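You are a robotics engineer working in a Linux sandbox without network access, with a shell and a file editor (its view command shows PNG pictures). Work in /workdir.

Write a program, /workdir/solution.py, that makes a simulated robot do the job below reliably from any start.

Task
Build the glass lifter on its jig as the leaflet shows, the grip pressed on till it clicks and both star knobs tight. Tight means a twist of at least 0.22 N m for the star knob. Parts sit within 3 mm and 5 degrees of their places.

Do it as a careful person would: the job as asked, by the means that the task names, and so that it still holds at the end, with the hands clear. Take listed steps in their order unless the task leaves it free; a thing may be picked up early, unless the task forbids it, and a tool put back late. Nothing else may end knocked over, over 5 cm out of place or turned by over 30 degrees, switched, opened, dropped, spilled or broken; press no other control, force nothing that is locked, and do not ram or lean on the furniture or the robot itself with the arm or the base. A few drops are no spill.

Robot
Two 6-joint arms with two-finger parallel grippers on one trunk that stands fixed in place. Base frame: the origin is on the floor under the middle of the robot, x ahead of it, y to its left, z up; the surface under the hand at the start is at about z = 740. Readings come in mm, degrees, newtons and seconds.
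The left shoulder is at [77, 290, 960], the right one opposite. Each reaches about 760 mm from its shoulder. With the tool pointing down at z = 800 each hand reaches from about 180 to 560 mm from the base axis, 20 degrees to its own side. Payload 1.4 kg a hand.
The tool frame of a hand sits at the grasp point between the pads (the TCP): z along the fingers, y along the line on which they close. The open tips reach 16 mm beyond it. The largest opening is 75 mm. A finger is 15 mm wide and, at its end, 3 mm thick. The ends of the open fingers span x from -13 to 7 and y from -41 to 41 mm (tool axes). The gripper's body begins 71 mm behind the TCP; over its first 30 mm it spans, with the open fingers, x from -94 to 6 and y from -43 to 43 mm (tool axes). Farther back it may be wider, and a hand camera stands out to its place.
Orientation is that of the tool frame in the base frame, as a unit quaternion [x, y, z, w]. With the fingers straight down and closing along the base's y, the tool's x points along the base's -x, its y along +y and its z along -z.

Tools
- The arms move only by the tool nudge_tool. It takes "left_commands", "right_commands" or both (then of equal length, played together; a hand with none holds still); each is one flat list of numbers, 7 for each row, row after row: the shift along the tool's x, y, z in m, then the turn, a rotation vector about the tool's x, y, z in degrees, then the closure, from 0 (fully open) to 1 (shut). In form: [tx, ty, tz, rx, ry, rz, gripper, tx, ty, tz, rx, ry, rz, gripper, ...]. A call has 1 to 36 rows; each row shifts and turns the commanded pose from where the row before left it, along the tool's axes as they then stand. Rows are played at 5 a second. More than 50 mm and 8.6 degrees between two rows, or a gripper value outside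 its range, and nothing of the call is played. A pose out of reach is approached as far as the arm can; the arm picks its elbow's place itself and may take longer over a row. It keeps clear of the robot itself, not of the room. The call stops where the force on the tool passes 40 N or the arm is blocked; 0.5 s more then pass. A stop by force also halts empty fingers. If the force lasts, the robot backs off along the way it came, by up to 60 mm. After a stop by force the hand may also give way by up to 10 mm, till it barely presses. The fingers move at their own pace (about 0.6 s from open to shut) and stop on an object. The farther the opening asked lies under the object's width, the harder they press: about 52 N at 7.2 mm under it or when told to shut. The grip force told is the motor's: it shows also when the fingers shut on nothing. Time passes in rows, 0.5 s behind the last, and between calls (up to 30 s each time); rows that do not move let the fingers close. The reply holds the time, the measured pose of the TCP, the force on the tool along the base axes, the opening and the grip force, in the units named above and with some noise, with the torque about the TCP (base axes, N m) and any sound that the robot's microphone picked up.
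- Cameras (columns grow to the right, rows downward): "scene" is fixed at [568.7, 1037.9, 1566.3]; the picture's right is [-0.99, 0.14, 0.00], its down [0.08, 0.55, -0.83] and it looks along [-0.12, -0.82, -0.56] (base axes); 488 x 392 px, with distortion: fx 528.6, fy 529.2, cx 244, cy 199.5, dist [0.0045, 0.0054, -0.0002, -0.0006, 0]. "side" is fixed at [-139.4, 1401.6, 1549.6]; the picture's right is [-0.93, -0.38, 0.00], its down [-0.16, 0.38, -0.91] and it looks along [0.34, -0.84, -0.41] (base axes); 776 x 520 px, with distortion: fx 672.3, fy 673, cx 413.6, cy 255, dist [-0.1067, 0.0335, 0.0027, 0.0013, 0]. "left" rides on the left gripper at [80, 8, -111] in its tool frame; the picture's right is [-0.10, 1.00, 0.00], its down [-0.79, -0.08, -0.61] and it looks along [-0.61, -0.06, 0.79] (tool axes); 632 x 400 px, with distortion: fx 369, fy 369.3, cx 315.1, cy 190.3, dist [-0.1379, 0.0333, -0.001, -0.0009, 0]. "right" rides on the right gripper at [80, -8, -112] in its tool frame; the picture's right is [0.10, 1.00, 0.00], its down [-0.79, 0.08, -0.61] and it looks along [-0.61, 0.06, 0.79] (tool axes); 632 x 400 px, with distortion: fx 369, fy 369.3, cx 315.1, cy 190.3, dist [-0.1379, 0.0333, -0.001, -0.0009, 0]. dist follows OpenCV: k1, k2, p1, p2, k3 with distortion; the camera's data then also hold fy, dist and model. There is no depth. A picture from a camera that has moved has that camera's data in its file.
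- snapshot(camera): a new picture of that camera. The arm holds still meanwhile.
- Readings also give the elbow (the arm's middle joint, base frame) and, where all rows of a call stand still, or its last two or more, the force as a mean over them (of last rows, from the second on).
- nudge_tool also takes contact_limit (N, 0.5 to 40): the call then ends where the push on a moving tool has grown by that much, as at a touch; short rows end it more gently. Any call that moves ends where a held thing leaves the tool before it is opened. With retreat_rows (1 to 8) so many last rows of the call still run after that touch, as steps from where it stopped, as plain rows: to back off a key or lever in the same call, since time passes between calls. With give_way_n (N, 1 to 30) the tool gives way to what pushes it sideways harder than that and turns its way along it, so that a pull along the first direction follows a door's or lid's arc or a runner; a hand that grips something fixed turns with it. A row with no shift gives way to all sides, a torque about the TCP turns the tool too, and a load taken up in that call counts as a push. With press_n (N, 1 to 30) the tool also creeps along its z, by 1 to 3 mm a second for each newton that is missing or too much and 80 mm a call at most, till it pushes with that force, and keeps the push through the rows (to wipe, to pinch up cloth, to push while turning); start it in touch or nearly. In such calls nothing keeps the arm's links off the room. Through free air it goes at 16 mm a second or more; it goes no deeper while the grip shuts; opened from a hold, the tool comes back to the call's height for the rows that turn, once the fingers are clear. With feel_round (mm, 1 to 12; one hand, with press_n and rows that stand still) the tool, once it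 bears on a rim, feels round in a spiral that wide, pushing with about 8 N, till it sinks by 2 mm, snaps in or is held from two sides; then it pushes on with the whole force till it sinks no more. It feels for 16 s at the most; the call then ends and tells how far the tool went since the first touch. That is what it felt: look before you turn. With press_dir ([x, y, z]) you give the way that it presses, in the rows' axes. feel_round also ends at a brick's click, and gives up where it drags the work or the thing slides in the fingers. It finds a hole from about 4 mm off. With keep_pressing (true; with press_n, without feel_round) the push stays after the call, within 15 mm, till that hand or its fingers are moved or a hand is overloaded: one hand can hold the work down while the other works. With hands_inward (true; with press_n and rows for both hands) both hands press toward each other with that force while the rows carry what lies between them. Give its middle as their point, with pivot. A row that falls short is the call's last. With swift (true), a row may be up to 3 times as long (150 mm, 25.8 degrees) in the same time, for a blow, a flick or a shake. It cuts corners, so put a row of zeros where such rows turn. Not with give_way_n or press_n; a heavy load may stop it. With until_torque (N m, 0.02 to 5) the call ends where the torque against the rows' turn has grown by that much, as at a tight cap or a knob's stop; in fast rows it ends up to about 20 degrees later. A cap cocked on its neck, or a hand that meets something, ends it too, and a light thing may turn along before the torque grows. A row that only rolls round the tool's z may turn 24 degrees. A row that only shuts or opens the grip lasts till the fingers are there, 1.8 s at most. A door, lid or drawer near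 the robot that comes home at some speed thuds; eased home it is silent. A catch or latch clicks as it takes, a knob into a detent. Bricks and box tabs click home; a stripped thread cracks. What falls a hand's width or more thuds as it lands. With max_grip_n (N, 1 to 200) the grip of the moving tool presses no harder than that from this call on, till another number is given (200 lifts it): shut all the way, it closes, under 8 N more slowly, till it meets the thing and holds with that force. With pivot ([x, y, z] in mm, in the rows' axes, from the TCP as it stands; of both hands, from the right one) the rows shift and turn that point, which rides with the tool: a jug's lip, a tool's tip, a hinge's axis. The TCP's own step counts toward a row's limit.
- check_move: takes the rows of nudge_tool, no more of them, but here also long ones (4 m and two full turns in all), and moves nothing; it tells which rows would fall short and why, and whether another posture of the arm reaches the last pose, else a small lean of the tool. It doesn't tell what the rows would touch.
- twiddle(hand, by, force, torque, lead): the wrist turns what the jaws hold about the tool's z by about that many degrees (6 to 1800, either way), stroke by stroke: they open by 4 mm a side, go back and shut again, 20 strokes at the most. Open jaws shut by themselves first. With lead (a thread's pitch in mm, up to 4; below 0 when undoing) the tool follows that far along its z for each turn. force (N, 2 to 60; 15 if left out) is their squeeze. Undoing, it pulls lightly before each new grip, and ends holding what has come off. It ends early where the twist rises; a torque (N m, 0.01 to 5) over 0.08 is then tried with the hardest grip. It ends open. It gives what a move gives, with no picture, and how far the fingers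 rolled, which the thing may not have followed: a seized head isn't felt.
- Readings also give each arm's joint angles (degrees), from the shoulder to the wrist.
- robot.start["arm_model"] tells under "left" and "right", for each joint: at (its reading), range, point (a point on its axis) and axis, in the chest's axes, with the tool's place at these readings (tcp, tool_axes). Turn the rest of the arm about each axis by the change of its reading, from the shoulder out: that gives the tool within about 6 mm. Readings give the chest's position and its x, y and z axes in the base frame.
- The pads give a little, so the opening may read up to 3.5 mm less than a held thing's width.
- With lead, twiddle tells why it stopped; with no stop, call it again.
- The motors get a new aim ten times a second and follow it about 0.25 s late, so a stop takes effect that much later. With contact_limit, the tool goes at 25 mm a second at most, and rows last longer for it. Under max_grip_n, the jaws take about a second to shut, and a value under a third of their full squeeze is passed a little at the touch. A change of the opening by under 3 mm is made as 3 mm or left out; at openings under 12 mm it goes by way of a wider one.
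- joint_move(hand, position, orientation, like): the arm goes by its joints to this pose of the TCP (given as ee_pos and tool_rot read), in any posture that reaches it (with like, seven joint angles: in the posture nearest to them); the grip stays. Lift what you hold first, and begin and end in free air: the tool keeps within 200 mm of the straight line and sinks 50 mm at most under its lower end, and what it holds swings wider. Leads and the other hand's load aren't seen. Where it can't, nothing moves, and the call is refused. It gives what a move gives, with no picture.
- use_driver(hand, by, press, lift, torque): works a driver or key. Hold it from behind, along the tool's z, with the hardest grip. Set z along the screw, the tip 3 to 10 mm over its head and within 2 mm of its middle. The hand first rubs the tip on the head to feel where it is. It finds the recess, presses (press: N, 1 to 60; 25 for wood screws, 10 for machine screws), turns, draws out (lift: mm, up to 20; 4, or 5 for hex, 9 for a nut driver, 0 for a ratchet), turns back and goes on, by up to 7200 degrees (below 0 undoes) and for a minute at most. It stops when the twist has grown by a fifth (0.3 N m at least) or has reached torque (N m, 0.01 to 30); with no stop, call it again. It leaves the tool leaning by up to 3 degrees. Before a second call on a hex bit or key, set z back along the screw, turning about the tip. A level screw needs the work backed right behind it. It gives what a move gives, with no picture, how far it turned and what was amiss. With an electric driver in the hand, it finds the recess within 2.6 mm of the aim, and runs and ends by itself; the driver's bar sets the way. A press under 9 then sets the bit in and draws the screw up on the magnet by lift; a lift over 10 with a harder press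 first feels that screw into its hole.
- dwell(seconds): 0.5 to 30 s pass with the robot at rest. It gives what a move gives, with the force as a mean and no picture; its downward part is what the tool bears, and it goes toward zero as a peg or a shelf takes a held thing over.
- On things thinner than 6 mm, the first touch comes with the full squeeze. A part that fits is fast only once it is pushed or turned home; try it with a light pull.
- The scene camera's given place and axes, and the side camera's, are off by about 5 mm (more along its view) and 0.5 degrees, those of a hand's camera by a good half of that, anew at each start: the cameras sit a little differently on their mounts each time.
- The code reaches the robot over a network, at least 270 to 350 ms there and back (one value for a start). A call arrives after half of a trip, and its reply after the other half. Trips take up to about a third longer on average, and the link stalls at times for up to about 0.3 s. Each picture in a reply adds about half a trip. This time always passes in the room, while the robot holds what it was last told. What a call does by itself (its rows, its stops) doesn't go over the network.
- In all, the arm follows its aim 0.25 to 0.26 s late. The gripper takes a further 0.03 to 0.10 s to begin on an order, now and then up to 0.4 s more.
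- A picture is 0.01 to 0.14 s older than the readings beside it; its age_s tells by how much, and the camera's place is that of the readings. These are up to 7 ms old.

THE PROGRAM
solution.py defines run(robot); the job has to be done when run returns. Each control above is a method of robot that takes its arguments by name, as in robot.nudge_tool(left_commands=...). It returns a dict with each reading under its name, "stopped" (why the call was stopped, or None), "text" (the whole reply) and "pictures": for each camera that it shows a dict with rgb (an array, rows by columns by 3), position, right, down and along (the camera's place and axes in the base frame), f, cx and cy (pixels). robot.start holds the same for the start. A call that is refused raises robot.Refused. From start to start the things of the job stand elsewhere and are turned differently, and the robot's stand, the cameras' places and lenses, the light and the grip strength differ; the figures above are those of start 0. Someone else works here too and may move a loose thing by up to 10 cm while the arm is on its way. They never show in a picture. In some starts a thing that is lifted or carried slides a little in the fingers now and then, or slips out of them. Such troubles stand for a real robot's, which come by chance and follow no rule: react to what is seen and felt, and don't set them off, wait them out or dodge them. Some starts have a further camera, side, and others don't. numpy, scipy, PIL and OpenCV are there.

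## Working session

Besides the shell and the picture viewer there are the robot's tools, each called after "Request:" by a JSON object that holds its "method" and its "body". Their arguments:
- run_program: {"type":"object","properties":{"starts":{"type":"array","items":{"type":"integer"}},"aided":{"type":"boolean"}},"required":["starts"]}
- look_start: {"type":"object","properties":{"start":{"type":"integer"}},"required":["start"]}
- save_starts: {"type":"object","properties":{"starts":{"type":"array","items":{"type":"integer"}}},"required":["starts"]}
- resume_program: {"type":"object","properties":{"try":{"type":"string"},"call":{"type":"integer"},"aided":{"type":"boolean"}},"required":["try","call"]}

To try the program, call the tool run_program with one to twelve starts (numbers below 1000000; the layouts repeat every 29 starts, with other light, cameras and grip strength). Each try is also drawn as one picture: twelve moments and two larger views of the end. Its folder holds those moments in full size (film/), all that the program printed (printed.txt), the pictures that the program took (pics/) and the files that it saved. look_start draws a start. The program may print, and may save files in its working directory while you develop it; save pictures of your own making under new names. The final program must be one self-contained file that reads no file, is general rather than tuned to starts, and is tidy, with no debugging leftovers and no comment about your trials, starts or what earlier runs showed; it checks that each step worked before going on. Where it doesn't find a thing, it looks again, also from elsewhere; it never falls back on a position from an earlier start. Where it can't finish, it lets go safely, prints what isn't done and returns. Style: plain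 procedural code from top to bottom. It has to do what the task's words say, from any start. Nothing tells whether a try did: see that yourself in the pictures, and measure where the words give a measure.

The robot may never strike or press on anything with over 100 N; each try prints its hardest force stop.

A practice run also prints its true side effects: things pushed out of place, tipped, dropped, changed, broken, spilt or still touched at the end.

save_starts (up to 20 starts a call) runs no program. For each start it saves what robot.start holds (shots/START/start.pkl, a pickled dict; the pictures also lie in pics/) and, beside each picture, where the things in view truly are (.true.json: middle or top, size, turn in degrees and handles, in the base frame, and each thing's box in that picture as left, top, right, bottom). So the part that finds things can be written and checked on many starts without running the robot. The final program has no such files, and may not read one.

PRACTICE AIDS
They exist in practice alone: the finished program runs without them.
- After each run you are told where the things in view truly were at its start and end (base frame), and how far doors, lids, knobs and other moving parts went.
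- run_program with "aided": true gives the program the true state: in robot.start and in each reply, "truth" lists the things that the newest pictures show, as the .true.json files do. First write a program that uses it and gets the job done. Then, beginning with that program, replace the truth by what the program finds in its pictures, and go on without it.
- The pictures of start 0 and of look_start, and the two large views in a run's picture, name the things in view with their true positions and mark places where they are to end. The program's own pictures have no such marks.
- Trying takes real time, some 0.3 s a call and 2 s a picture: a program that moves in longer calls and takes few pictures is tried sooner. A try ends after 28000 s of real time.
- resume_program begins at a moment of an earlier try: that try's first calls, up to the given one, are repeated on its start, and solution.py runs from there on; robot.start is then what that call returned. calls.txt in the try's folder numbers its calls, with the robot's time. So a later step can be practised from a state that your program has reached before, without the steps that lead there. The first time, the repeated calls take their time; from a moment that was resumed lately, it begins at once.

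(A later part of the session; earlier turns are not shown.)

```bash
cd /workdir && cat src/40_vision.py src/50_find.py | head -c 29000
```

```text
# ------------------------------------------------------------------ fitting shapes to pictures

def project(p, X):
    """Pixels of points that are given in the camera's frame."""
    z = np.maximum(X[..., 2], 1e-3)
    x, y = X[..., 0] / z, X[..., 1] / z
    k1, k2, p1, p2, k3 = p['dist']
    r2 = np.minimum(x * x + y * y, 2.5)
    k = 1 + r2 * (k1 + r2 * (k2 + r2 * k3))
    return np.stack([p['f'] * (x * k + 2 * p1 * x * y + p2 * (r2 + 2 * x * x)) + p['cx'],
                     p['fy'] * (y * k + p1 * (r2 + 2 * y * y) + 2 * p2 * x * y) + p['cy']], -1)


def sample(image, u):
    u = np.clip(u, -9, 9999).astype(np.float32)
    return cv2.remap(image, u[..., 0], u[..., 1], cv2.INTER_LINEAR, borderMode=cv2.BORDER_REPLICATE)


def camera_pose(p):
    return p['camera'] if 'camera' in p else true_chain(p['hand'], p['link'])[2] @ ARM[p['hand']]['mount']


def cover(p, T, pieces, grow):
    """The pixels that convex pieces hide; T is their pose in the camera's frame."""
    mask = np.zeros(p['image'].shape[:2], np.uint8)
    for corners in pieces:
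        if len(corners) < 12:
            corners = np.vstack([corners, *[(corners + np.roll(corners, k, 0)) / 2 for k in range(1, 5)]])
        X = apply(T, corners)
        X = X[X[:, 2] > 10]
        if len(X) > 2 and (np.hypot(X[:, 0], X[:, 1]) / X[:, 2]).min() < 1.5:
            cv2.fillConvexPoly(mask, cv2.convexHull(np.clip(project(p, X), -3000, 3000).round().astype(np.int32)), 1)
    return cv2.dilate(mask, cv2.getStructuringElement(cv2.MORPH_ELLIPSE, (2 * grow + 1, 2 * grow + 1)))


def mask_hand(p):
    p['mask'] = cover(p, inv(ARM[p['hand']]['mount']), hand_pieces(p['hand'], p['width']), 3)


def develop(h, raw):
    """Prepares a hand camera's picture: colours balanced on the blue table, the gripper masked."""
    arm = ARM[h]
    image = cv2.GaussianBlur(raw['rgb'].astype(np.float32), (0, 0), 0.6)
    p = {key: raw[key] for key in ('f', 'fy', 'cx', 'cy', 'dist')}
    p.update(hand=h, link=arm['link'], width=arm['width'], image=image)
    mask_hand(p)
    free = image[p['mask'] == 0] + 6
    blue = free[(free[:, 2] > 1.12 * free[:, 0]) & (free[:, 2] > free[:, 1]) & (free[:, 2] > 60)]
    if len(blue) > 4000 or (len(blue) > 200 and 'table' not in arm):
        arm['table'] = np.median(blue, 0)
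    table = arm.get('table', TABLE_COLOUR)
    p['image'] = (image * TABLE_COLOUR / table).astype(np.float32)
    return p


def snapshot(h):
    return develop(h, STATE['robot'].snapshot(camera=h)['pictures'][h])


def in_view(p, X, u, mask):
    rows, columns = mask.shape
    ok = (X[..., 2] > 20) & (np.hypot(X[..., 0], X[..., 1]) < 1.35 * X[..., 2])
    ok &= (u[..., 0] > 3) & (u[..., 0] < columns - 4) & (u[..., 1] > 3) & (u[..., 1] < rows - 4)
    ok[ok] = mask[u[ok][:, 1].round().astype(int), u[ok][:, 0].round().astype(int)] == 0
    return ok


def edges_in_picture(p, T, shape, mask, blockers=()):
    """The edges that show, their places in the camera's frame, their pixels and their outward normals."""
    E = outline(shape, inv(T)[:3, 3])
    X = apply(T, E[:, POINT])
    u = project(p, X)
    ok = in_view(p, X, u, mask)
    for pose, other in blockers:
        ok[ok] = ~crossings(other, apply(inv(pose), X[ok]), inv(pose)[:3, 3])[0]
    E, X, u = E[ok], X[ok], u[ok]
    along, out = (project(p, X + 0.05 * E[:, columns] @ T[:3, :3].T) - u for columns in (ALONG, OUT))
    n = unit(np.c_[along[:, 1], -along[:, 0]])
    return E, X, u, n * np.where((n * out).sum(1) < 0, -1, 1)[:, None], ok.mean() if len(ok) else 0.0


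def warmth(colour):
    return (colour[..., 0] - colour[..., 2]) / (colour.mean(-1) + 10)


def contrast(kind, outer, inner, ground):
    """The step in colour across edges. A grey part is told from its ground by hue, so that shadows do not count."""
    step, kind = outer - inner, kind[:, None]
    grey, on_wood = kind == GREY, (warmth(ground) > 0.2) | (warmth(outer) > 0.28)
    strength = np.where(grey & on_wood, step @ GREY_ON_WOOD, (step * TINT[kind]).sum(2))
    unknown = (kind == ANY) | (grey & ~on_wood & (warmth(ground) > -0.13))
    return np.where(unknown, np.sqrt((step ** 2).mean(2)), strength) * ~(grey & ~on_wood & (warmth(inner) > 0.28))


def response(p, u, n, kind, offsets):
    """Edge strength at half-pixel offsets along the normals."""
    s = np.r_[offsets[0] - np.arange(4, 0, -1) / 2, offsets, offsets[-1] + np.arange(1, 5) / 2]
    at, side = u[:, None] + s[None, :, None] * n[:, None], 1.2 * np.c_[-n[:, 1], n[:, 0]][:, None]
    profile = sum(sample(p['image'], at + k * side) for k in (-1, 0, 1)) / 3
    tinted = (profile * TINT[kind][:, None]).sum(2)
    line = 0.75 * (tinted[:, 8:] + tinted[:, :-8]) - 1.5 * tinted[:, 4:-4] - 0.45 * np.abs(tinted[:, 8:] - tinted[:, :-8])
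    strength = contrast(kind, profile[:, 6:-2], profile[:, 2:-6], profile[:, -2:].mean(1, keepdims=True))
    strength = np.where((kind == LINE)[:, None], line, strength)
    return strength / (0.04 * profile.mean((1, 2)) + 4)[:, None]


def peaks(strength, offsets):
    """The three strongest edges along each normal: offsets and strengths."""
    middle = strength[:, 1:-1]
    tops = np.where((middle >= strength[:, :-2]) & (middle > strength[:, 2:]) & (middle > 0.45), middle, 0)
    k, i = np.argsort(-tops, 1)[:, :3], np.arange(len(strength))[:, None]
    a, b, c = (strength[i, k + d] for d in range(3))
    return offsets[k + 1] + 0.5 * np.clip(0.5 * (a - c) / np.minimum(a - 2 * b + c, -1e-6), -1, 1), tops[i, k]


def fit(p, expected, shape, sigma, T=None, reaches=(8, 4, 2.5), mask=None, blockers=()):
    """Fits a shape's pose in the camera's frame. sigma: how far it may be from the expected pose, in its own axes."""
    mask = p['mask'] if mask is None else mask
    prior = np.diag(1 / np.square(np.array(sigma, float))) if np.ndim(sigma) == 1 else sigma
    T = expected if T is None else T
    for reach in reaches:
        E, X, u, n, share = edges_in_picture(p, T, shape, mask, blockers)
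        if len(E) < 8:
            return dict(T=T, score=0.0, count=0, share=share)
        offsets = np.arange(-reach, reach + 0.1, 0.5)
        strength = response(p, u, n, E[:, KIND].astype(int), offsets)
        strength[sample(mask, u[:, None] + offsets[None, :, None] * n[:, None]) > 0] = 0
        found, power = peaks(strength, offsets)
        G = np.stack([((project(p, X + 0.01 * axis) - u) * n).sum(1) / 0.01 for axis in T[:3, :3].T], 1)
        J = np.c_[G, np.radians(np.cross(E[:, POINT], G))]
        worth = power / (power + 1.5) * np.sqrt(power / (power.max(1, keepdims=True) + 1e-9))
        d, off_prior, i = np.zeros(6), untwist(inv(expected) @ T), np.arange(len(E))
        for soft in np.geomspace(0.6 * reach, max(0.5, 0.15 * reach), 6):
            w = worth / (1 + ((found - (J @ d)[:, None]) / soft) ** 2 / 2) ** 2
            k = w.argmax(1)
            weighted = J * (w[i, k] * E[:, WEIGHT] / (0.5 + 0.3 * soft) ** 2)[:, None]
            H, pull = weighted.T @ J, weighted.T @ found[i, k]
            d = np.linalg.solve(H + prior, pull - prior @ off_prior)
        T = T @ twist(d)
    good = (np.abs(found[i, k] - J @ d) < np.maximum(1.0, 0.5 * p['f'] / X[:, 2])) & (power[i, k] > 0.7)
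    return dict(T=T, H=H, pull=pull - H @ d, edges=E, good=good, count=int(good.sum()), share=share,
                score=float(good @ E[:, WEIGHT] / E[:, WEIGHT].sum()))


def slide(p, T, shape, radius, step=2.0, mask=None, blockers=()):
    """The best shift of a shape across the picture, within a radius in pixels, and how well it matches there."""
    mask = p['mask'] if mask is None else mask
    E, X, u, n, _ = edges_in_picture(p, T, shape, 0 * mask, blockers)
    if len(E) < 8:
        return T, 0.0
    span = np.arange(-radius, radius + 0.1, step)
    shifts = np.stack(np.meshgrid(span, span), -1).reshape(-1, 2)
    image = cv2.GaussianBlur(p['image'], (0, 0), 0.6 * step)
    at, across, kind = u[:, None] + shifts, n[:, None] * (0.5 + 0.6 * step), E[:, KIND].astype(int)
    A, B, C = (sample(image, at + k * across) for k in (1, -1, 0))
    a, b, c = ((v * TINT[kind][:, None]).sum(2) for v in (A, B, C))
    line = 2 * (a + b - 2 * c) - np.abs(a - b)
    strength = np.where((kind == LINE)[:, None], line, contrast(kind, A, B, A)).clip(0)
    match = E[:, WEIGHT] @ np.where(sample(mask, at) > 0, 0.1, strength / (strength + 20)) / E[:, WEIGHT].sum()
    best = shifts[match.argmax()] / p['f'] * X[:, 2].mean()
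    return shift([*best, 0]) @ T, match.max()


def spin(p, T, shape, angles, mask=None, blockers=()):
    """The pose, among turns about the shape's own axis, whose edges show most strongly."""
    mask = p['mask'] if mask is None else mask
    poses, matches = [T @ frame(rz(a)) for a in angles], []
    for pose in poses:
        E, _, u, n, _ = edges_in_picture(p, pose, shape, mask, blockers)
        power = response(p, u, n, E[:, KIND].astype(int), np.arange(-1, 1.1, 0.5)).max(1).clip(0) if len(E) else 0
        matches.append((E[:, WEIGHT] * (power / (power + 2) - 0.3)).sum())
    return poses[int(np.argmax(matches))]


# ------------------------------------------------------------------ calibration

TABLE_COLOUR = np.array([110.0, 130.0, 160.0])
ARM_MEAN = np.r_[0, -0.8, -0.5, np.zeros(9)]
ARM_SPREAD = np.array([1.5, 1.0, 1.2, 2.0, 2.0, 3.0, 2.0, 3.0, 1.0, 0.25, 0.3, 0.01])


def fit_mount(h, pictures):
    """Finds how a camera sits on its gripper, from the outline of the fingers."""
    arm = ARM[h]
    stated = inv(arm['stated mount'])
    prior = adjoint(stated).T @ np.diag(1 / np.square([3, 3, 3, 0.3, 0.3, 0.3])) @ adjoint(stated)
    views = [(p, finger_edges(h, p['width']), 0 * p['mask']) for p in pictures]
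    starts = [fit(p, stated, shape, prior, slide(p, stated, shape, 26, 2, blank)[0], (12, 8, 5, 3), blank)
              for p, shape, blank in views]
    T = max(starts, key=lambda m: m['count'])['T']
    for reach in (5, 3, 2.5):
        fits = [fit(p, T, shape, [1e-3] * 6, None, (reach,), blank) for p, shape, blank in views]
        fits = [m for m in fits if m['count']]
        pull = sum(m['pull'] for m in fits) - prior @ untwist(inv(stated) @ T)
        T = T @ twist(np.linalg.solve(sum(m['H'] for m in fits) + prior, pull))
    arm['mount'] = inv(T)
    log(h, 'mount', untwist(stated @ arm['mount']), np.array([m['score'] for m in fits]))  #D
    for p in pictures:
        mask_hand(p)


def calibrate():
    """Fits the errors of the arms' joints and bases, and the jig's place, to all sightings of the jig."""
    n = len(ARM_SPREAD)
    lift = np.zeros(2 * n + 3)
    lift[[8, n + 8]] = 4.0
    prior = np.linalg.inv(np.diag(np.r_[ARM_SPREAD, ARM_SPREAD, 100, 100, 30] ** 2) + np.outer(lift, lift))
    for _ in range(3):
        jig = STATE['jig']
        A, b = prior.copy(), -prior @ np.r_[ARM['left']['errors'] - ARM_MEAN, ARM['right']['errors'] - ARM_MEAN, 0, 0, 0]
        for h, link, seen, spread in STATE['sightings']:
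            places, axes, T = true_chain(h, link)
            placed = T @ ARM[h]['mount'] @ seen
            half_turn = frame(rz(180 * (placed[:3, 0] @ jig[:3, 0] < 0)))
            placed = placed @ half_turn
            miss = np.r_[jig[:3, 3] - placed[:3, 3], rotvec(jig[:3, :3] @ placed[:3, :3].T)]
            joints, about_jig = levers(places, axes, jig[:3, 3]), shift(-jig[:3, 3])
            J, k = np.zeros((6, 2 * n + 3)), n * HANDS.index(h)
            J[:, k:k + n] = np.c_[joints, adjoint(about_jig @ shift(shoulder(h)))]
            J[[0, 1, 5], [-3, -2, -1]] = -1
            turn = adjoint(frame(jig[:3, :3]) @ half_turn)
            W = np.linalg.inv(turn @ spread @ turn.T + 0.08 ** 2 * joints @ joints.T + np.diag([0.04] * 3 + [4e-4] * 3))
            W /= 1 + miss @ W @ miss / 30
            A += J.T @ W @ J
            b += J.T @ W @ miss
        d = np.linalg.solve(A, b)
        ARM['left']['errors'] = ARM['left']['errors'] + d[:n]
        ARM['right']['errors'] = ARM['right']['errors'] + d[n:2 * n]
        STATE['jig'] = frame(rz(yaw_of(jig) + d[-1]), jig[:3, 3] + [d[-3], d[-2], 0])


def record_sighting(p, m):
    """Keeps a good fit of the jig for the calibration."""
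    if m['score'] > 0.7 and m['count'] > 80:
        STATE['sightings'].append((p['hand'], p['link'], m['T'], 4 * np.linalg.inv(m['H'] + 1e-4 * np.eye(6))))
        return True
    return False


# ------------------------------------------------------------------ finding the parts

CELL = 2.0
CORNER = np.array([130.0, -780.0])
GRID = CORNER + CELL * np.stack(np.meshgrid(np.arange(390), np.arange(690), indexing='ij'), -1)
HUES = dict(table=(0, 0), grey=(0.37, 0.16), wood=(0.92, 0.54), yellow=(1.44, 1.05), red=(1.68, 0.33))
# colour, height of the face that shows it, width of the clear margin around the part, turns to try
LOOKS = dict(jig=('warm', 0, 20, range(0, 180, 6)), body=('warm', 15, 14, range(0, 180, 6)),
             pad=('grey', 5, 12, [0]), spring=('grey', 7, 10, [0]), grip=('dark', 8, 10, range(0, 180, 10)),
             knob=('red', 14, 10, [0]))
TURNS = {'pad': np.arange(0, 360, 4), 'knob': np.arange(-24, 25, 4), 'knob flipped': np.arange(-24, 25, 4)}
COUNT = dict(pad=2, spring=2, body=1, grip=1, knob=2)


def colours(p):
    """How much each pixel looks like each material, from 0 to 1."""
    if 'colours' not in p:
        light = np.log((cv2.GaussianBlur(p['image'], (0, 0), 0.9) + 6) / TABLE_COLOUR).astype(np.float32)
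        u, v = light[..., 0] - light[..., 2], light[..., 1] - light[..., 2]
        nearest = np.argmin([(u - a) ** 2 + 2 * (v - b) ** 2 for a, b in HUES.values()], 0)
        maps = {name: (nearest == k).astype(np.float32) for k, name in enumerate(HUES)}
        maps['grey'] = np.clip((u - 0.08) / 0.16, 0, 1) * (nearest < 2)
        maps['dark'] = maps['grey'] * np.clip(1 - 3 * light.mean(2), 0, 1)
        maps['warm'] = maps['wood'] + maps['yellow']
        maps['white'] = ((nearest == 1) & (light.mean(2) > 0)).astype(np.float32)
        p['colours'] = maps
    return p['colours']


def from_above(p, places, height, images, mask=None, farthest=620.0):
    """Lays images onto level places at a height. Gives them, and which places the picture shows."""
    X = apply(inv(camera_pose(p)), np.dstack([places, np.full(places.shape[:2], height)]))
    u = project(p, X)
    seen = in_view(p, X, u, p['mask'] if mask is None else mask) & (np.linalg.norm(X, axis=2) < farthest)
    return [sample(image, u) for image in images], seen.astype(np.float32)


def footprint(kind, T, size, corner):
    """The cells that a part covers."""
    cells = np.zeros(size, np.uint8)
    for corners in SHAPE[kind]['corners']:
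        hull = cv2.convexHull(((apply(T, corners)[:, 1::-1] - corner[::-1]) / CELL * 16).round().astype(np.int32))
        cv2.fillConvexPoly(cells, hull, 1, shift=4)
    return cells


def grown(cells, mm):
    n = 2 * int(round(mm / CELL)) + 1
    return cv2.dilate(cells, cv2.getStructuringElement(cv2.MORPH_ELLIPSE, (n, n)))


def ground_and(p, colour):
    """How much each pixel looks like a colour, and like the ground; once the jig is known, its wood is ground."""
    maps = colours(p)
    if 'room' not in STATE:
        return maps[colour], maps['table']
    wood = maps['wood'] * cover(p, inv(camera_pose(p)) @ STATE['jig'], SHAPE['jig']['corners'], 2)
    return maps[colour] - wood * (colour == 'warm'), maps['table'] + wood


def candidates(p, kind, floor, near=None, radius=0.0, most=4, least=0.4):
    """Places where the colours suggest a part, best first."""
    colour, height, margin, turns = LOOKS[kind]
    half = int((max(np.linalg.norm(c[:, :2], axis=1).max() for c in SHAPE[kind]['corners']) + margin + 6) / CELL)
    stride = 3 if half > 60 else 1
    half -= half % stride
    places = GRID[::stride, ::stride]
    if near is not None:
        span = np.arange(-(radius + half * CELL), radius + half * CELL, stride * CELL)
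        places = near[:2] + np.dstack(np.meshgrid(span, span, indexing='ij'))
    (own, table), seen = from_above(p, places, floor + height, ground_and(p, colour))
    matches = []
    for turn in turns:
        inside = footprint(kind, frame(rz(turn)), (2 * half + 1,) * 2, -half * CELL * np.ones(2))
        around = grown(inside, margin + 4) - grown(inside, 4)
        terms = (2 * own - 1, inside[::stride, ::stride]), (0.5 * table - 1.5 * own, around[::stride, ::stride])
        matches.append(sum(cv2.filter2D(a * seen, -1, k / np.float32(k.sum()), borderType=0) for a, k in terms))
    best, match, found = np.argmax(matches, 0), np.max(matches, 0), []
    if near is not None:
        match[np.linalg.norm(places - near[:2], axis=2) > radius] = 0
    while len(found) < most and match.max() > least:
        cell = np.unravel_index(match.argmax(), match.shape)
        found.append((frame(rz(turns[best[cell]]), [*places[cell], floor]), match[cell]))
        match[np.linalg.norm(places - places[cell], axis=2) < CELL * half] = 0
    return found


def match_part(p, kind, T, level=(1.5, 0.7), search=8.0, turns=(), mask=None, blockers=()):
    """Fits a part that rests near a pose. level: how well its height and lean are known. Adds the world pose."""
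    camera, shape = camera_pose(p), SHAPE[kind]
    expected = inv(camera) @ T
    sigma = [2 * search, 2 * search, level[0], level[1], level[1], 0.01 if kind == 'spring' else 15]
    radius = np.clip(search * p['f'] / max(expected[2, 3], 80), 4, 60)
    swings = (-5, -2.5, 0, 2.5, 5) if family(kind) in ('body', 'grip') and search > 5 else (0,)
    start = max((slide(p, expected @ frame(rz(a)), shape, radius, max(1.0, radius / 12), mask, blockers)
                 for a in swings), key=lambda tried: tried[1])[0]
    ray = start[:3, 3]
    start[:3, 3] = ray * (expected[:3, 2] @ expected[:3, 3]) / (expected[:3, 2] @ ray)
    m = fit(p, expected, shape, sigma, start, (9, 5, 3) if kind in ('jig', 'body') else (5, 3), mask, blockers)
    if len(turns):
        start = spin(p, m['T'], shape, turns, mask, blockers)
        m = fit(p, start, shape, sigma, None, (3,), mask, blockers)
    m = fit(p, frame(expected[:3, :3] @ rz(yaw_of(inv(expected) @ m['T'])), expected[:3, 3]), shape, sigma, m['T'],
            (2.5,), mask, blockers)
    return dict(m, kind=kind, pose=camera @ m['T'])


def find(p, kind):
    """The upright parts of a kind that a picture shows on the table."""
    return [dict(match_part(p, kind, T, turns=TURNS.get(kind, ())), colour=colour) for T, colour in candidates(p, kind, TABLE)]


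def find_jig(pictures):
    """Finds the jig in the pictures and calibrates the arms on it. Gives whether both hands have seen it well."""
    STATE['sightings'], firsts = [], []
    for p in pictures:
        tries = [match_part(p, 'jig', T, (20, 4), 20) for rise in (0, 20, -20)
                 for T, _ in candidates(p, 'jig', JIG_TOP + rise, most=1)]
        m = max(tries, key=lambda tried: tried['score'], default=None)
        if m and m['share'] > 0.45 and m['score'] + m['share'] > 1.35 and record_sighting(p, m):
            firsts.append(m)
        m and log('jig', p['hand'], m['pose'][:3, 3], m['score'], m['count'], m['share'])  #D
    if not firsts:
        return False
    pose = max(firsts, key=lambda m: m['count'])['pose']
    STATE['jig'] = frame(rz(yaw_of(pose) % 180), [*pose[:2, 3], JIG_TOP])
    for level, search in (((8, 2), 20), ((3, 1), 6)):
        calibrate()
        STATE['sightings'] = []
        for p in pictures:
            record_sighting(p, match_part(p, 'jig', STATE['jig'], level, search))
    calibrate()
    return all(sum(sighting[0] == h for sighting in STATE['sightings']) > 1 for h in HANDS)


def tab_count(m):
    """Of a pad's match: how many edges of its tab are found, less those that are missed."""
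    return (2 * m['good'][np.hypot(*m['edges'][:, :2].T) > 47] - 1).sum() if m['count'] else 0


def evidence(m):
    """How surely a match is the part: above 0.3 is good."""
    return max(0.0, m['score'] - 0.45) / 0.45 * m['colour'] * min(1.0, m['share'] + 0.1)


def take_stock(pictures, kind):
    """The loose parts of a kind that the pictures agree on, surest first."""
    groups = []
    for m in sorted((m for p in pictures for m in find(p, kind)), key=evidence, reverse=True):
        group = next((g for g in groups if apart(g[0]['pose'], m['pose']) < 18), None)
        if group is not None:
            group.append(m)
        elif evidence(m) > 0.3:
            groups.append([m])
    groups.sort(key=lambda g: -sum(map(evidence, g)))
    log('stock', kind, [(g[0]['pose'][:2, 3].round(), round(sum(map(evidence, g)), 1)) for g in groups])  #D
    return [dict(kind=kind, pose=agreed_pose(g)) for g in groups]


def agreed_pose(matches):
    """The level pose that most of the matches share."""
    period = SYMMETRY[matches[0]['kind']] or 360
    weights = np.array([evidence(m) * (m['count'] / m['T'][2, 3]) for m in matches])
    yaws = np.array([yaw_of(m['pose']) for m in matches])
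    agree = np.abs(wrap(yaws[:, None] - yaws, period)) < 6
    place = weights @ np.array([m['pose'][:3, 3] for m in matches]) / weights.sum()
    if matches[0]['kind'] == 'pad':
        weights *= np.clip([tab_count(m) for m in matches], 0.3, 8)
    return frame(rz(yaws[(agree @ weights + 0.01 * weights).argmax()]), place)


def map_room(pictures):
    """Maps the bare table, and how high whatever else stands on it may be. The leaflet leans back from its foot."""
    bare, shown, white = (np.zeros(GRID.shape[:2], np.float32) for _ in range(3))
    for p in pictures:
        (table, paper), seen = from_above(p, GRID, TABLE, [colours(p)['table'], colours(p)['white']], farthest=750)
        bare, shown, white = bare + seen * table, shown + seen, white + seen * paper
    bare = cv2.morphologyEx((bare > 0.5).astype(np.uint8), cv2.MORPH_OPEN, np.ones((3, 3), np.uint8))
    for thing in [*STATE['things'], dict(kind='jig', pose=STATE['jig'])]:
        bare |= grown(footprint(thing['kind'], thing['pose'], bare.shape, CORNER), 22)
    blocked = ((1 - bare) * (shown > 0) * (GRID[..., 0] > STATE['jig'][0, 3] + 40)).astype(np.uint8)
    blocked = cv2.morphologyEx(blocked, cv2.MORPH_OPEN, np.ones((25, 25), np.uint8))
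    paper = cv2.morphologyEx(blocked * (white > 0.4 * shown), cv2.MORPH_CLOSE, np.ones((41, 41), np.uint8))
    depth = np.cumsum(blocked, 0) * CELL
    leans = (paper * (depth < 40)).sum(0) > 10
    STATE['bare'] = bare
    heights = blocked * np.where(leans, np.minimum(10 + 1.45 * depth, 275), 275)
    STATE['room'] = TABLE - LEVEL_DOUBT + grown(heights.astype(np.float32), 10)
```

```bash
cd /workdir && cat src/57_stray.py; cat dev.py m_c.py m_r.py tl.py lg.sh mv.py
```

```text
# ------------------------------------------------------------------ finding a small part that has fallen among others

AREA = dict(spring=560.0, grip=2700.0, knob=1150.0)
GRAIN = 2.5


def stray_colour(p, thing):
    """Where a picture shows a part's colour, and where it cannot tell. A spring shows by its bright wire."""
    kind, camera = family(thing['kind']), inv(camera_pose(p))

    def covered(kinds, grow, pieces=slice(None)):
        others = [t for t in STATE['things'] if t is not thing and family(t['kind']) in kinds]
        return np.any([0 * p['mask'], *(cover(p, camera @ t['pose'], SHAPE[t['kind']]['corners'][pieces], grow) for t in others)], 0)

    def disc(n):
        return cv2.getStructuringElement(cv2.MORPH_ELLIPSE, (n, n))

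    own = cv2.morphologyEx(colours(p)[LOOKS[kind][0]], cv2.MORPH_OPEN, disc(4))
    if kind == 'knob':
        unsure = covered(['knob'], 5)
    elif kind == 'grip':
        unsure = covered(['pad'], 4, slice(2)) & ~covered(['body'], 0)
    else:
        light = np.log(p['image'].mean(2) + 20)
        wire = (cv2.morphologyEx(light, cv2.MORPH_TOPHAT, disc(7)) > 0.13) & (warmth(p['image']) < 0.25)
        unsure = covered(['spring', 'grip'], 6) | covered(['pad'], 4, slice(2, None))
        own = np.where(covered(['pad'], 3), wire, own * cv2.dilate(wire.astype(np.uint8), disc(11)))
    own = ((own > 0.5) & ~unsure & (p['mask'] == 0)).astype(np.uint8)
    own = cv2.morphologyEx(own, cv2.MORPH_CLOSE, disc(21 if kind == 'spring' else 5))
    for ring in cv2.findContours(own, cv2.RETR_EXTERNAL, cv2.CHAIN_APPROX_SIMPLE)[0] if kind == 'spring' else ():
        if max(cv2.boundingRect(ring)[2:]) < 90:
            cv2.fillConvexPoly(own, cv2.convexHull(ring), 1)
    return cv2.morphologyEx(own, cv2.MORPH_OPEN, disc(9)), unsure | (p['mask'] > 0)


def blobs(p, thing):
    """Places above the table at which a picture shows a patch of a small part's colour and of about its size."""
    places = GRID.reshape(-1, 2)
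    count, labels = cv2.connectedComponents(stray_colour(p, thing)[0])
    X = apply(inv(camera_pose(p)), np.c_[places, np.full(len(places), JIG_TOP + 5)])
    u = project(p, X)
    ok = in_view(p, X, u, p['mask']) & (np.linalg.norm(X, axis=1) < 560)
    places, label = places[ok], labels[tuple(u[ok, ::-1].round().astype(int).T)]
    in_the_open, found = (STATE['bare'] * (STATE['room'] <= TABLE)).ravel()[ok], []
    for k in range(1, count):
        size = (label == k).sum() * CELL ** 2 / AREA[family(thing['kind'])]
        if 0.3 < size < 3.5 and in_the_open[label == k].mean() > 0.7:
            found.append((abs(np.log(size / 1.2)), np.r_[places[label == k].mean(0), JIG_TOP + 5]))
    return [place for _, place in sorted(found, key=lambda blob: blob[0])]


def surroundings(thing, near):
    """The jig and the other parts around a place, as one shape in the world frame."""
    others = [t for t in STATE['things'] if t is not thing and apart(t['pose'], shift(near)) < 330]
    return join(moved(STATE['jig'], SHAPE['jig']), *(moved(t['pose'], SHAPE[t['kind']]) for t in others))


def carve(pictures, thing, near):
    """The points around a place that pictures from several sides all show as the part; None if that is no part's bulk."""
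    span = np.arange(-100, 100, GRAIN)
    X = np.stack(np.meshgrid(near[0] + span, near[1] + span, np.arange(TABLE + 1, TABLE + 90, GRAIN), indexing='ij'), -1)
    size, X, votes = X.shape[:3], X.reshape(-1, 3), []
    for p in pictures:
        own, unsure = stray_colour(p, thing)
        Y = apply(inv(camera_pose(p)), X)
        u = project(p, Y)
        shows = sample(cv2.dilate(own, np.ones((3, 3), np.uint8)), u.reshape(size[0], -1, 2)).ravel()
        votes.append(in_view(p, Y, u, unsure) * (2.0 * shows - 1))
    kept = np.flatnonzero((np.array(votes) > 0).sum(0) > 1)
    others = surroundings(thing, near)
    votes = np.array([v[kept] * ~crossings(others, X[kept], camera_pose(p)[:3, 3])[0] for v, p in zip(votes, pictures)])
    solid = np.zeros(len(X), bool)
    solid[kept] = ((votes > 0).sum(0) >= max(2, 0.55 * len(pictures))) & (votes >= 0).all(0)
    labels = ndimage.label(solid.reshape(size))[0].ravel()
    if not labels.any():
        return None
    points = X[labels == np.bincount(labels)[1:].argmax() + 1]
    return points if 7 < len(points) * GRAIN ** 3 / AREA[family(thing['kind'])] < 100 else None


def coil_axis(pictures, middle):
    """The axis of a spring: in every picture the turns of its wire run across it."""
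    x, y = np.meshgrid(*[np.arange(-15, 15.1, 0.5)] * 2)
    across = np.zeros((3, 3))
    for p in pictures:
        ray = unit(middle - camera_pose(p)[:3, 3])
        a = unit(np.cross(ray, [1, 0, 0]))
        b = np.cross(ray, a)
        X = apply(inv(camera_pose(p)), middle + x[..., None] * a + y[..., None] * b)
        light = np.log(sample(p['image'], project(p, X)).mean(2) + 20)
        rise_b, rise_a = np.gradient(light - cv2.GaussianBlur(light, (0, 0), 3))
        along = (rise_b[..., None] * a - rise_a[..., None] * b)[np.hypot(x, y) < 11]
        w, v = np.linalg.eigh(along.T @ along)
        across += ((w[2] - w[1]) / (w[2] + w[1] + 1e-9)) ** 2 * np.outer(v[:, 2], v[:, 2])
    return np.linalg.eigh(across)[1][:, 0]


def note_bulk(thing, points, pictures):
    """Makes a kind of its own for a part of which only the bulk is known, to be pinched as low as there is room."""
    own = family(thing['kind'])
    kind, middle, R = own + ' stray', np.median(points, 0), np.eye(3)
    radius = np.linalg.norm(load_points(own) - [0, 0, TOP[own] / 2], axis=1).max() + 2
    for _ in range(5):
        middle = points[np.linalg.norm(points - middle, axis=1) < radius].mean(0)
    X = points[np.linalg.norm(points - middle, axis=1) < radius] - middle
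    if own == 'grip':
        x, y, z = np.linalg.svd(X, full_matrices=False)[2][0]
        R = rz(np.degrees(np.arctan2(y, x))) @ ry(-np.degrees(np.arcsin(z)))
    low, high = np.percentile(X @ R, [2, 98], axis=0)
    middle, half = middle + R @ (low + high) / 2, np.minimum((high - low) / 2 + 1, (50, 17, 13) if own == 'grip' else radius)
    boxes = [(R @ rx(roll), half, own != 'grip', np.eye(4)) for roll in ((0, 15, -15, 28, -28) if own == 'grip' else (0,))]
    x, y, z = coil_axis(pictures, middle) if own == 'spring' else UP
    if abs(z) < 0.6:
        R = rz(np.degrees(np.arctan2(y, x)) - 90) @ rx(np.degrees(np.arcsin(z)))
        boxes.insert(0, (R, np.array([12.5, 7, 12.5]), False, frame(rx(90), [0, 7, 12.5])))
    for (R, half, is_round, upright), under in [*itertools.product(boxes, (9, 6, 3, 0)), (boxes[0], 0)]:
        ring = circle(half[:2].max(), 0, n=12) if is_round else oblong(-half[0], half[0], half[1], 0)
        SHAPE[kind], LYING[kind], SYMMETRY[kind], TOP[kind] = loft([ring, ring + 2 * half * UP], ANY), upright, 360.0, 2 * half[2]
        GRASP[kind] = dict(GRASP[own], pinch=half[2] + max(0, 5 - under), tips=half[2] - under,
                           width=2 * ring[:, 1].max(), turns=ROUND if is_round else (0, 180), squeeze=20)
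        pose = frame(R, middle) @ shift(-half * UP)
        thing.update({'kind': kind, 'pose': pose, 'by jig': inv(STATE['jig']) @ pose})
        if best_move(thing, None, True)[0] < 8:
            break
    log('bulk', kind, middle, half, len(points) * GRAIN ** 3 / AREA[own], R[:, 1], under, best_move(thing, None, True)[:2])  #D
import pickle,time,traceback,copy
np.set_printoptions(precision=2,suppress=True,linewidth=200)
LOGF=[]
def log(*a):
    s='%3d %6.1f '%(len(getattr(STATE.get('robot'),'calls',[])),STATE['reply']['time'] if 'reply' in STATE else 0)+' '.join(str(round(float(x),2)) if isinstance(x,(float,np.floating)) else str(x) for x in a)
    if not LOGF: LOGF.append(open('log.txt','w'))
    LOGF[0].write(s+'\n'); LOGF[0].flush()
def say(*a):
    log('##',*a); print(*[round(float(x),2) if isinstance(x,(float,np.floating)) else x for x in a])
class Logged:
    def __init__(s,robot): s._r=robot; s.start=robot.start; s.Refused=robot.Refused; s.calls=[]; s.t0=time.time()
    def __getattr__(s,n):
        f=getattr(s._r,n)
        def call(**k):
            r=f(**k); s.calls.append((n,k,{a:b for a,b in dict(r).items() if a!='pictures'},{h:ARM[h].get('aim') for h in ARM}))
            extra=[l for l in r['text'].split('\n') if not l.startswith(('left','right','time','chest','picture','taken'))]
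            if extra and n!='snapshot': log('   reply',n,extra)
            return r
        return call
    def save(s): pickle.dump(s.calls,open('calls.pkl','wb')); pickle.dump(KEPT,open('kept.pkl','wb'))
def draw(p,fits,scale=1.5):
    im=cv2.resize(np.clip(p['image'],0,255).astype(np.uint8)[...,::-1],None,fx=scale,fy=scale,interpolation=cv2.INTER_CUBIC)
    for m in fits:
        if m and m.get('count'):
            for a,g in zip(project(p,apply(m['T'],m['edges'][:,:3])),m['good']): cv2.circle(im,tuple(np.round(((a+.5)*scale-.5)*16).astype(int).tolist()),12,(0,255,0) if g else (255,0,255),-1,cv2.LINE_AA,4)
    return im
def show(name,p,*fits):
    cv2.imwrite('v%03d_%s.jpg'%(len(getattr(STATE.get('robot'),'calls',[])),name),cv2.rotate(draw(p,fits),cv2.ROTATE_180),[1,92])
def slim(p): return dict(p,image=np.clip(p['image']*.8,0,255).round().astype(np.uint8))
def fat(p): return dict(p,image=p['image'].astype(np.float32)/.8)
def checkpoint(name):
    S={k:v for k,v in STATE.items() if k not in('robot','reply')}
    A={h:dict(ARM[h],lens={k:(v if k!='image' else None) for k,v in ARM[h]['lens'].items() if k!='colours'}) for h in ARM}
    pickle.dump((S,A),open('cp_%s.pkl'%name,'wb')); log('checkpoint',name)
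def restore(robot,path):
    S,A=pickle.load(open(path,'rb')); STATE.clear(); STATE.update(S,robot=robot); ARM.update(A); STATE['reply']=dict(time=0)
def torques(h):
    r=STATE['reply']; P,A,T=chain(h,ARM[h]['q'])
    return np.cross(A,T[:3,3]-P)@np.array(r[h+'_force'])/1000+A@np.array(r[h+'_ft_torque'])
KEPT=[]
_show=show
def show(name,p,*fits):
    _show(name,p,*fits)
    KEPT.append(dict(name=name,call=len(getattr(STATE.get('robot'),'calls',[])),p=slim({k:v for k,v in p.items() if k!='colours'}),T=[m and m['T'] for m in fits],arm=copy.deepcopy({k:v for k,v in ARM[p['hand']].items() if k!='lens'}),things=copy.deepcopy(STATE.get('things')),jig=STATE.get('jig')))
_run=run
def run(robot):
    robot=Logged(robot)
    try: _run(robot); say('time',STATE['reply']['time'])
    except Exception: say(traceback.format_exc()[-700:])
    robot.save()
CASES={428.3:('028_start119','slip112','spring',(442,-312)),1143.0:('028_start128','slip407','knob',(452,313)),713.2:('028_start127','slip272','knob',(495,-286)),
       595.0:('028_start132','body0','grip',None),341.6:('028_start126','slip115','spring',(432,-219))}
def run(robot):
    name,cp,kind,at=CASES[min(CASES,key=lambda t:abs(t-robot.start['time']))]
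    robot=Logged(robot); restore(robot,f'/workdir/runs/{name}/cp_{cp}.pkl')
    try:
        note(robot.start)
        held=[ARM[h]['held'] for h in HANDS if ARM[h]['held']]
        for h in HANDS:
            ARM[h].update(held=None,weight=0.0,press=0.0,parked=False,asked=ARM[h]['width']); anchor(h)
        if at:
            thing=[t for t in loose(kind) if 'bound for' in t][0]
            search(thing,[np.array([*at,750.])])
        say('mounted',mount(kind)['mounted'][:3,3]); clear_hands(); say('time',STATE['reply']['time'])
    except Exception: say(traceback.format_exc()[-700:])
    robot.save()
exec(open('replay.py').read())
import glob,sys,time
def load(k):
    h=k['p']['hand']; ARM[h]=k['arm']; STATE.update(things=k['things'],jig=k['jig'],room=0); return h,fat(k['p'])
def case(run,kind,lo,hi,idx=None,names=('search','look_')):
    K=pickle.load(open(f'runs/{run}/kept.pkl','rb')); out=[]
    for k in K:
        if lo<=k['call']<=hi and k['name'].startswith(names):
            h,p=load(k); c=[t for t in k['things'] if t['kind']==kind and 'mounted' not in t]; th=c[idx or 0]
            t0=time.time(); m=spot(p,th,None,0)
            print(run,k['call'],k['name'],m and (m['kind'],m['pose'][:3,3].round(),round(lean_of(m['pose'])),round(yaw_of(m['pose'])),round(m['score'],2),round(float(m['colour']),2),round(m['merit'],2)),round(time.time()-t0,1))
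            if m:
                u=project(p,m['T'][:3,3]); im=draw(p,[m],2); r=int(np.clip(2*369/m['T'][2,3]*(170 if kind=='body' else 65 if kind in('grip','pad') else 35),40,400))
                im=cv2.getRectSubPix(im,(2*r,2*r),tuple(2*u)); im=cv2.rotate(cv2.resize(im,(190,190)),cv2.ROTATE_180)
                cv2.putText(im,f"{k['call']} {m['kind']}",(2,14),0,.45,(0,255,255),1); out.append(im)
    return out
def sheet(ims,cols=8):
    ims=ims+[0*ims[0]]*(-len(ims)%cols); cv2.imwrite('tmp/m.png',np.vstack([np.hstack(ims[i:i+cols]) for i in range(0,len(ims),cols)]))
def crops(run,lo,hi,at,mm=70,names=('search','look_'),n=8):
    out=[]
    for k in pickle.load(open(f'runs/{run}/kept.pkl','rb')):
        if lo<=k['call']<=hi and k['name'].startswith(names) and len(out)<n:
            h,p=load(k); X=apply(inv(camera_pose(p)),np.array([at],float)); u=project(p,X)
            if in_view(p,X,u,p['mask'])[0]:
                r=int(mm*369/X[0,2]); im=cv2.getRectSubPix(np.clip(p['image']*1.15,0,255).astype(np.uint8)[...,::-1].copy(),(2*r,2*r),tuple(u[0]))
                im=cv2.rotate(cv2.resize(im,(200,200),interpolation=cv2.INTER_CUBIC),cv2.ROTATE_180); cv2.putText(im,f"{k['call']} {h[0]}",(2,14),0,.45,(0,255,255),1); out.append(im)
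    return out+[np.zeros((200,200,3),np.uint8)]*(n-len(out))
for _k in ('spring tipped','spring stray','grip stray','knob stray'): SHAPE.setdefault(_k,SHAPE[_k.split()[0]])
#!/bin/bash
# lg.sh run from to pattern
awk -v a=$2 -v b=$3 '$1>=a && $1<=b' runs/$1/log.txt | grep -E "${4:-.}" | grep -v "follow miss\|pulse\|checkpoint" | sed 's/np.float64//g; s/  */ /g; s/\[ /[/g' | cut -c1-${5:-130}
import sys,glob
from mont import mont
run=sys.argv[1]; fs=[f for n in sys.argv[4:] for f in sorted(glob.glob(f'runs/{run}/v{n}*.jpg'))]
mont(fs,int(sys.argv[2]),False,scale=float(sys.argv[3]),gain=1.25)
```

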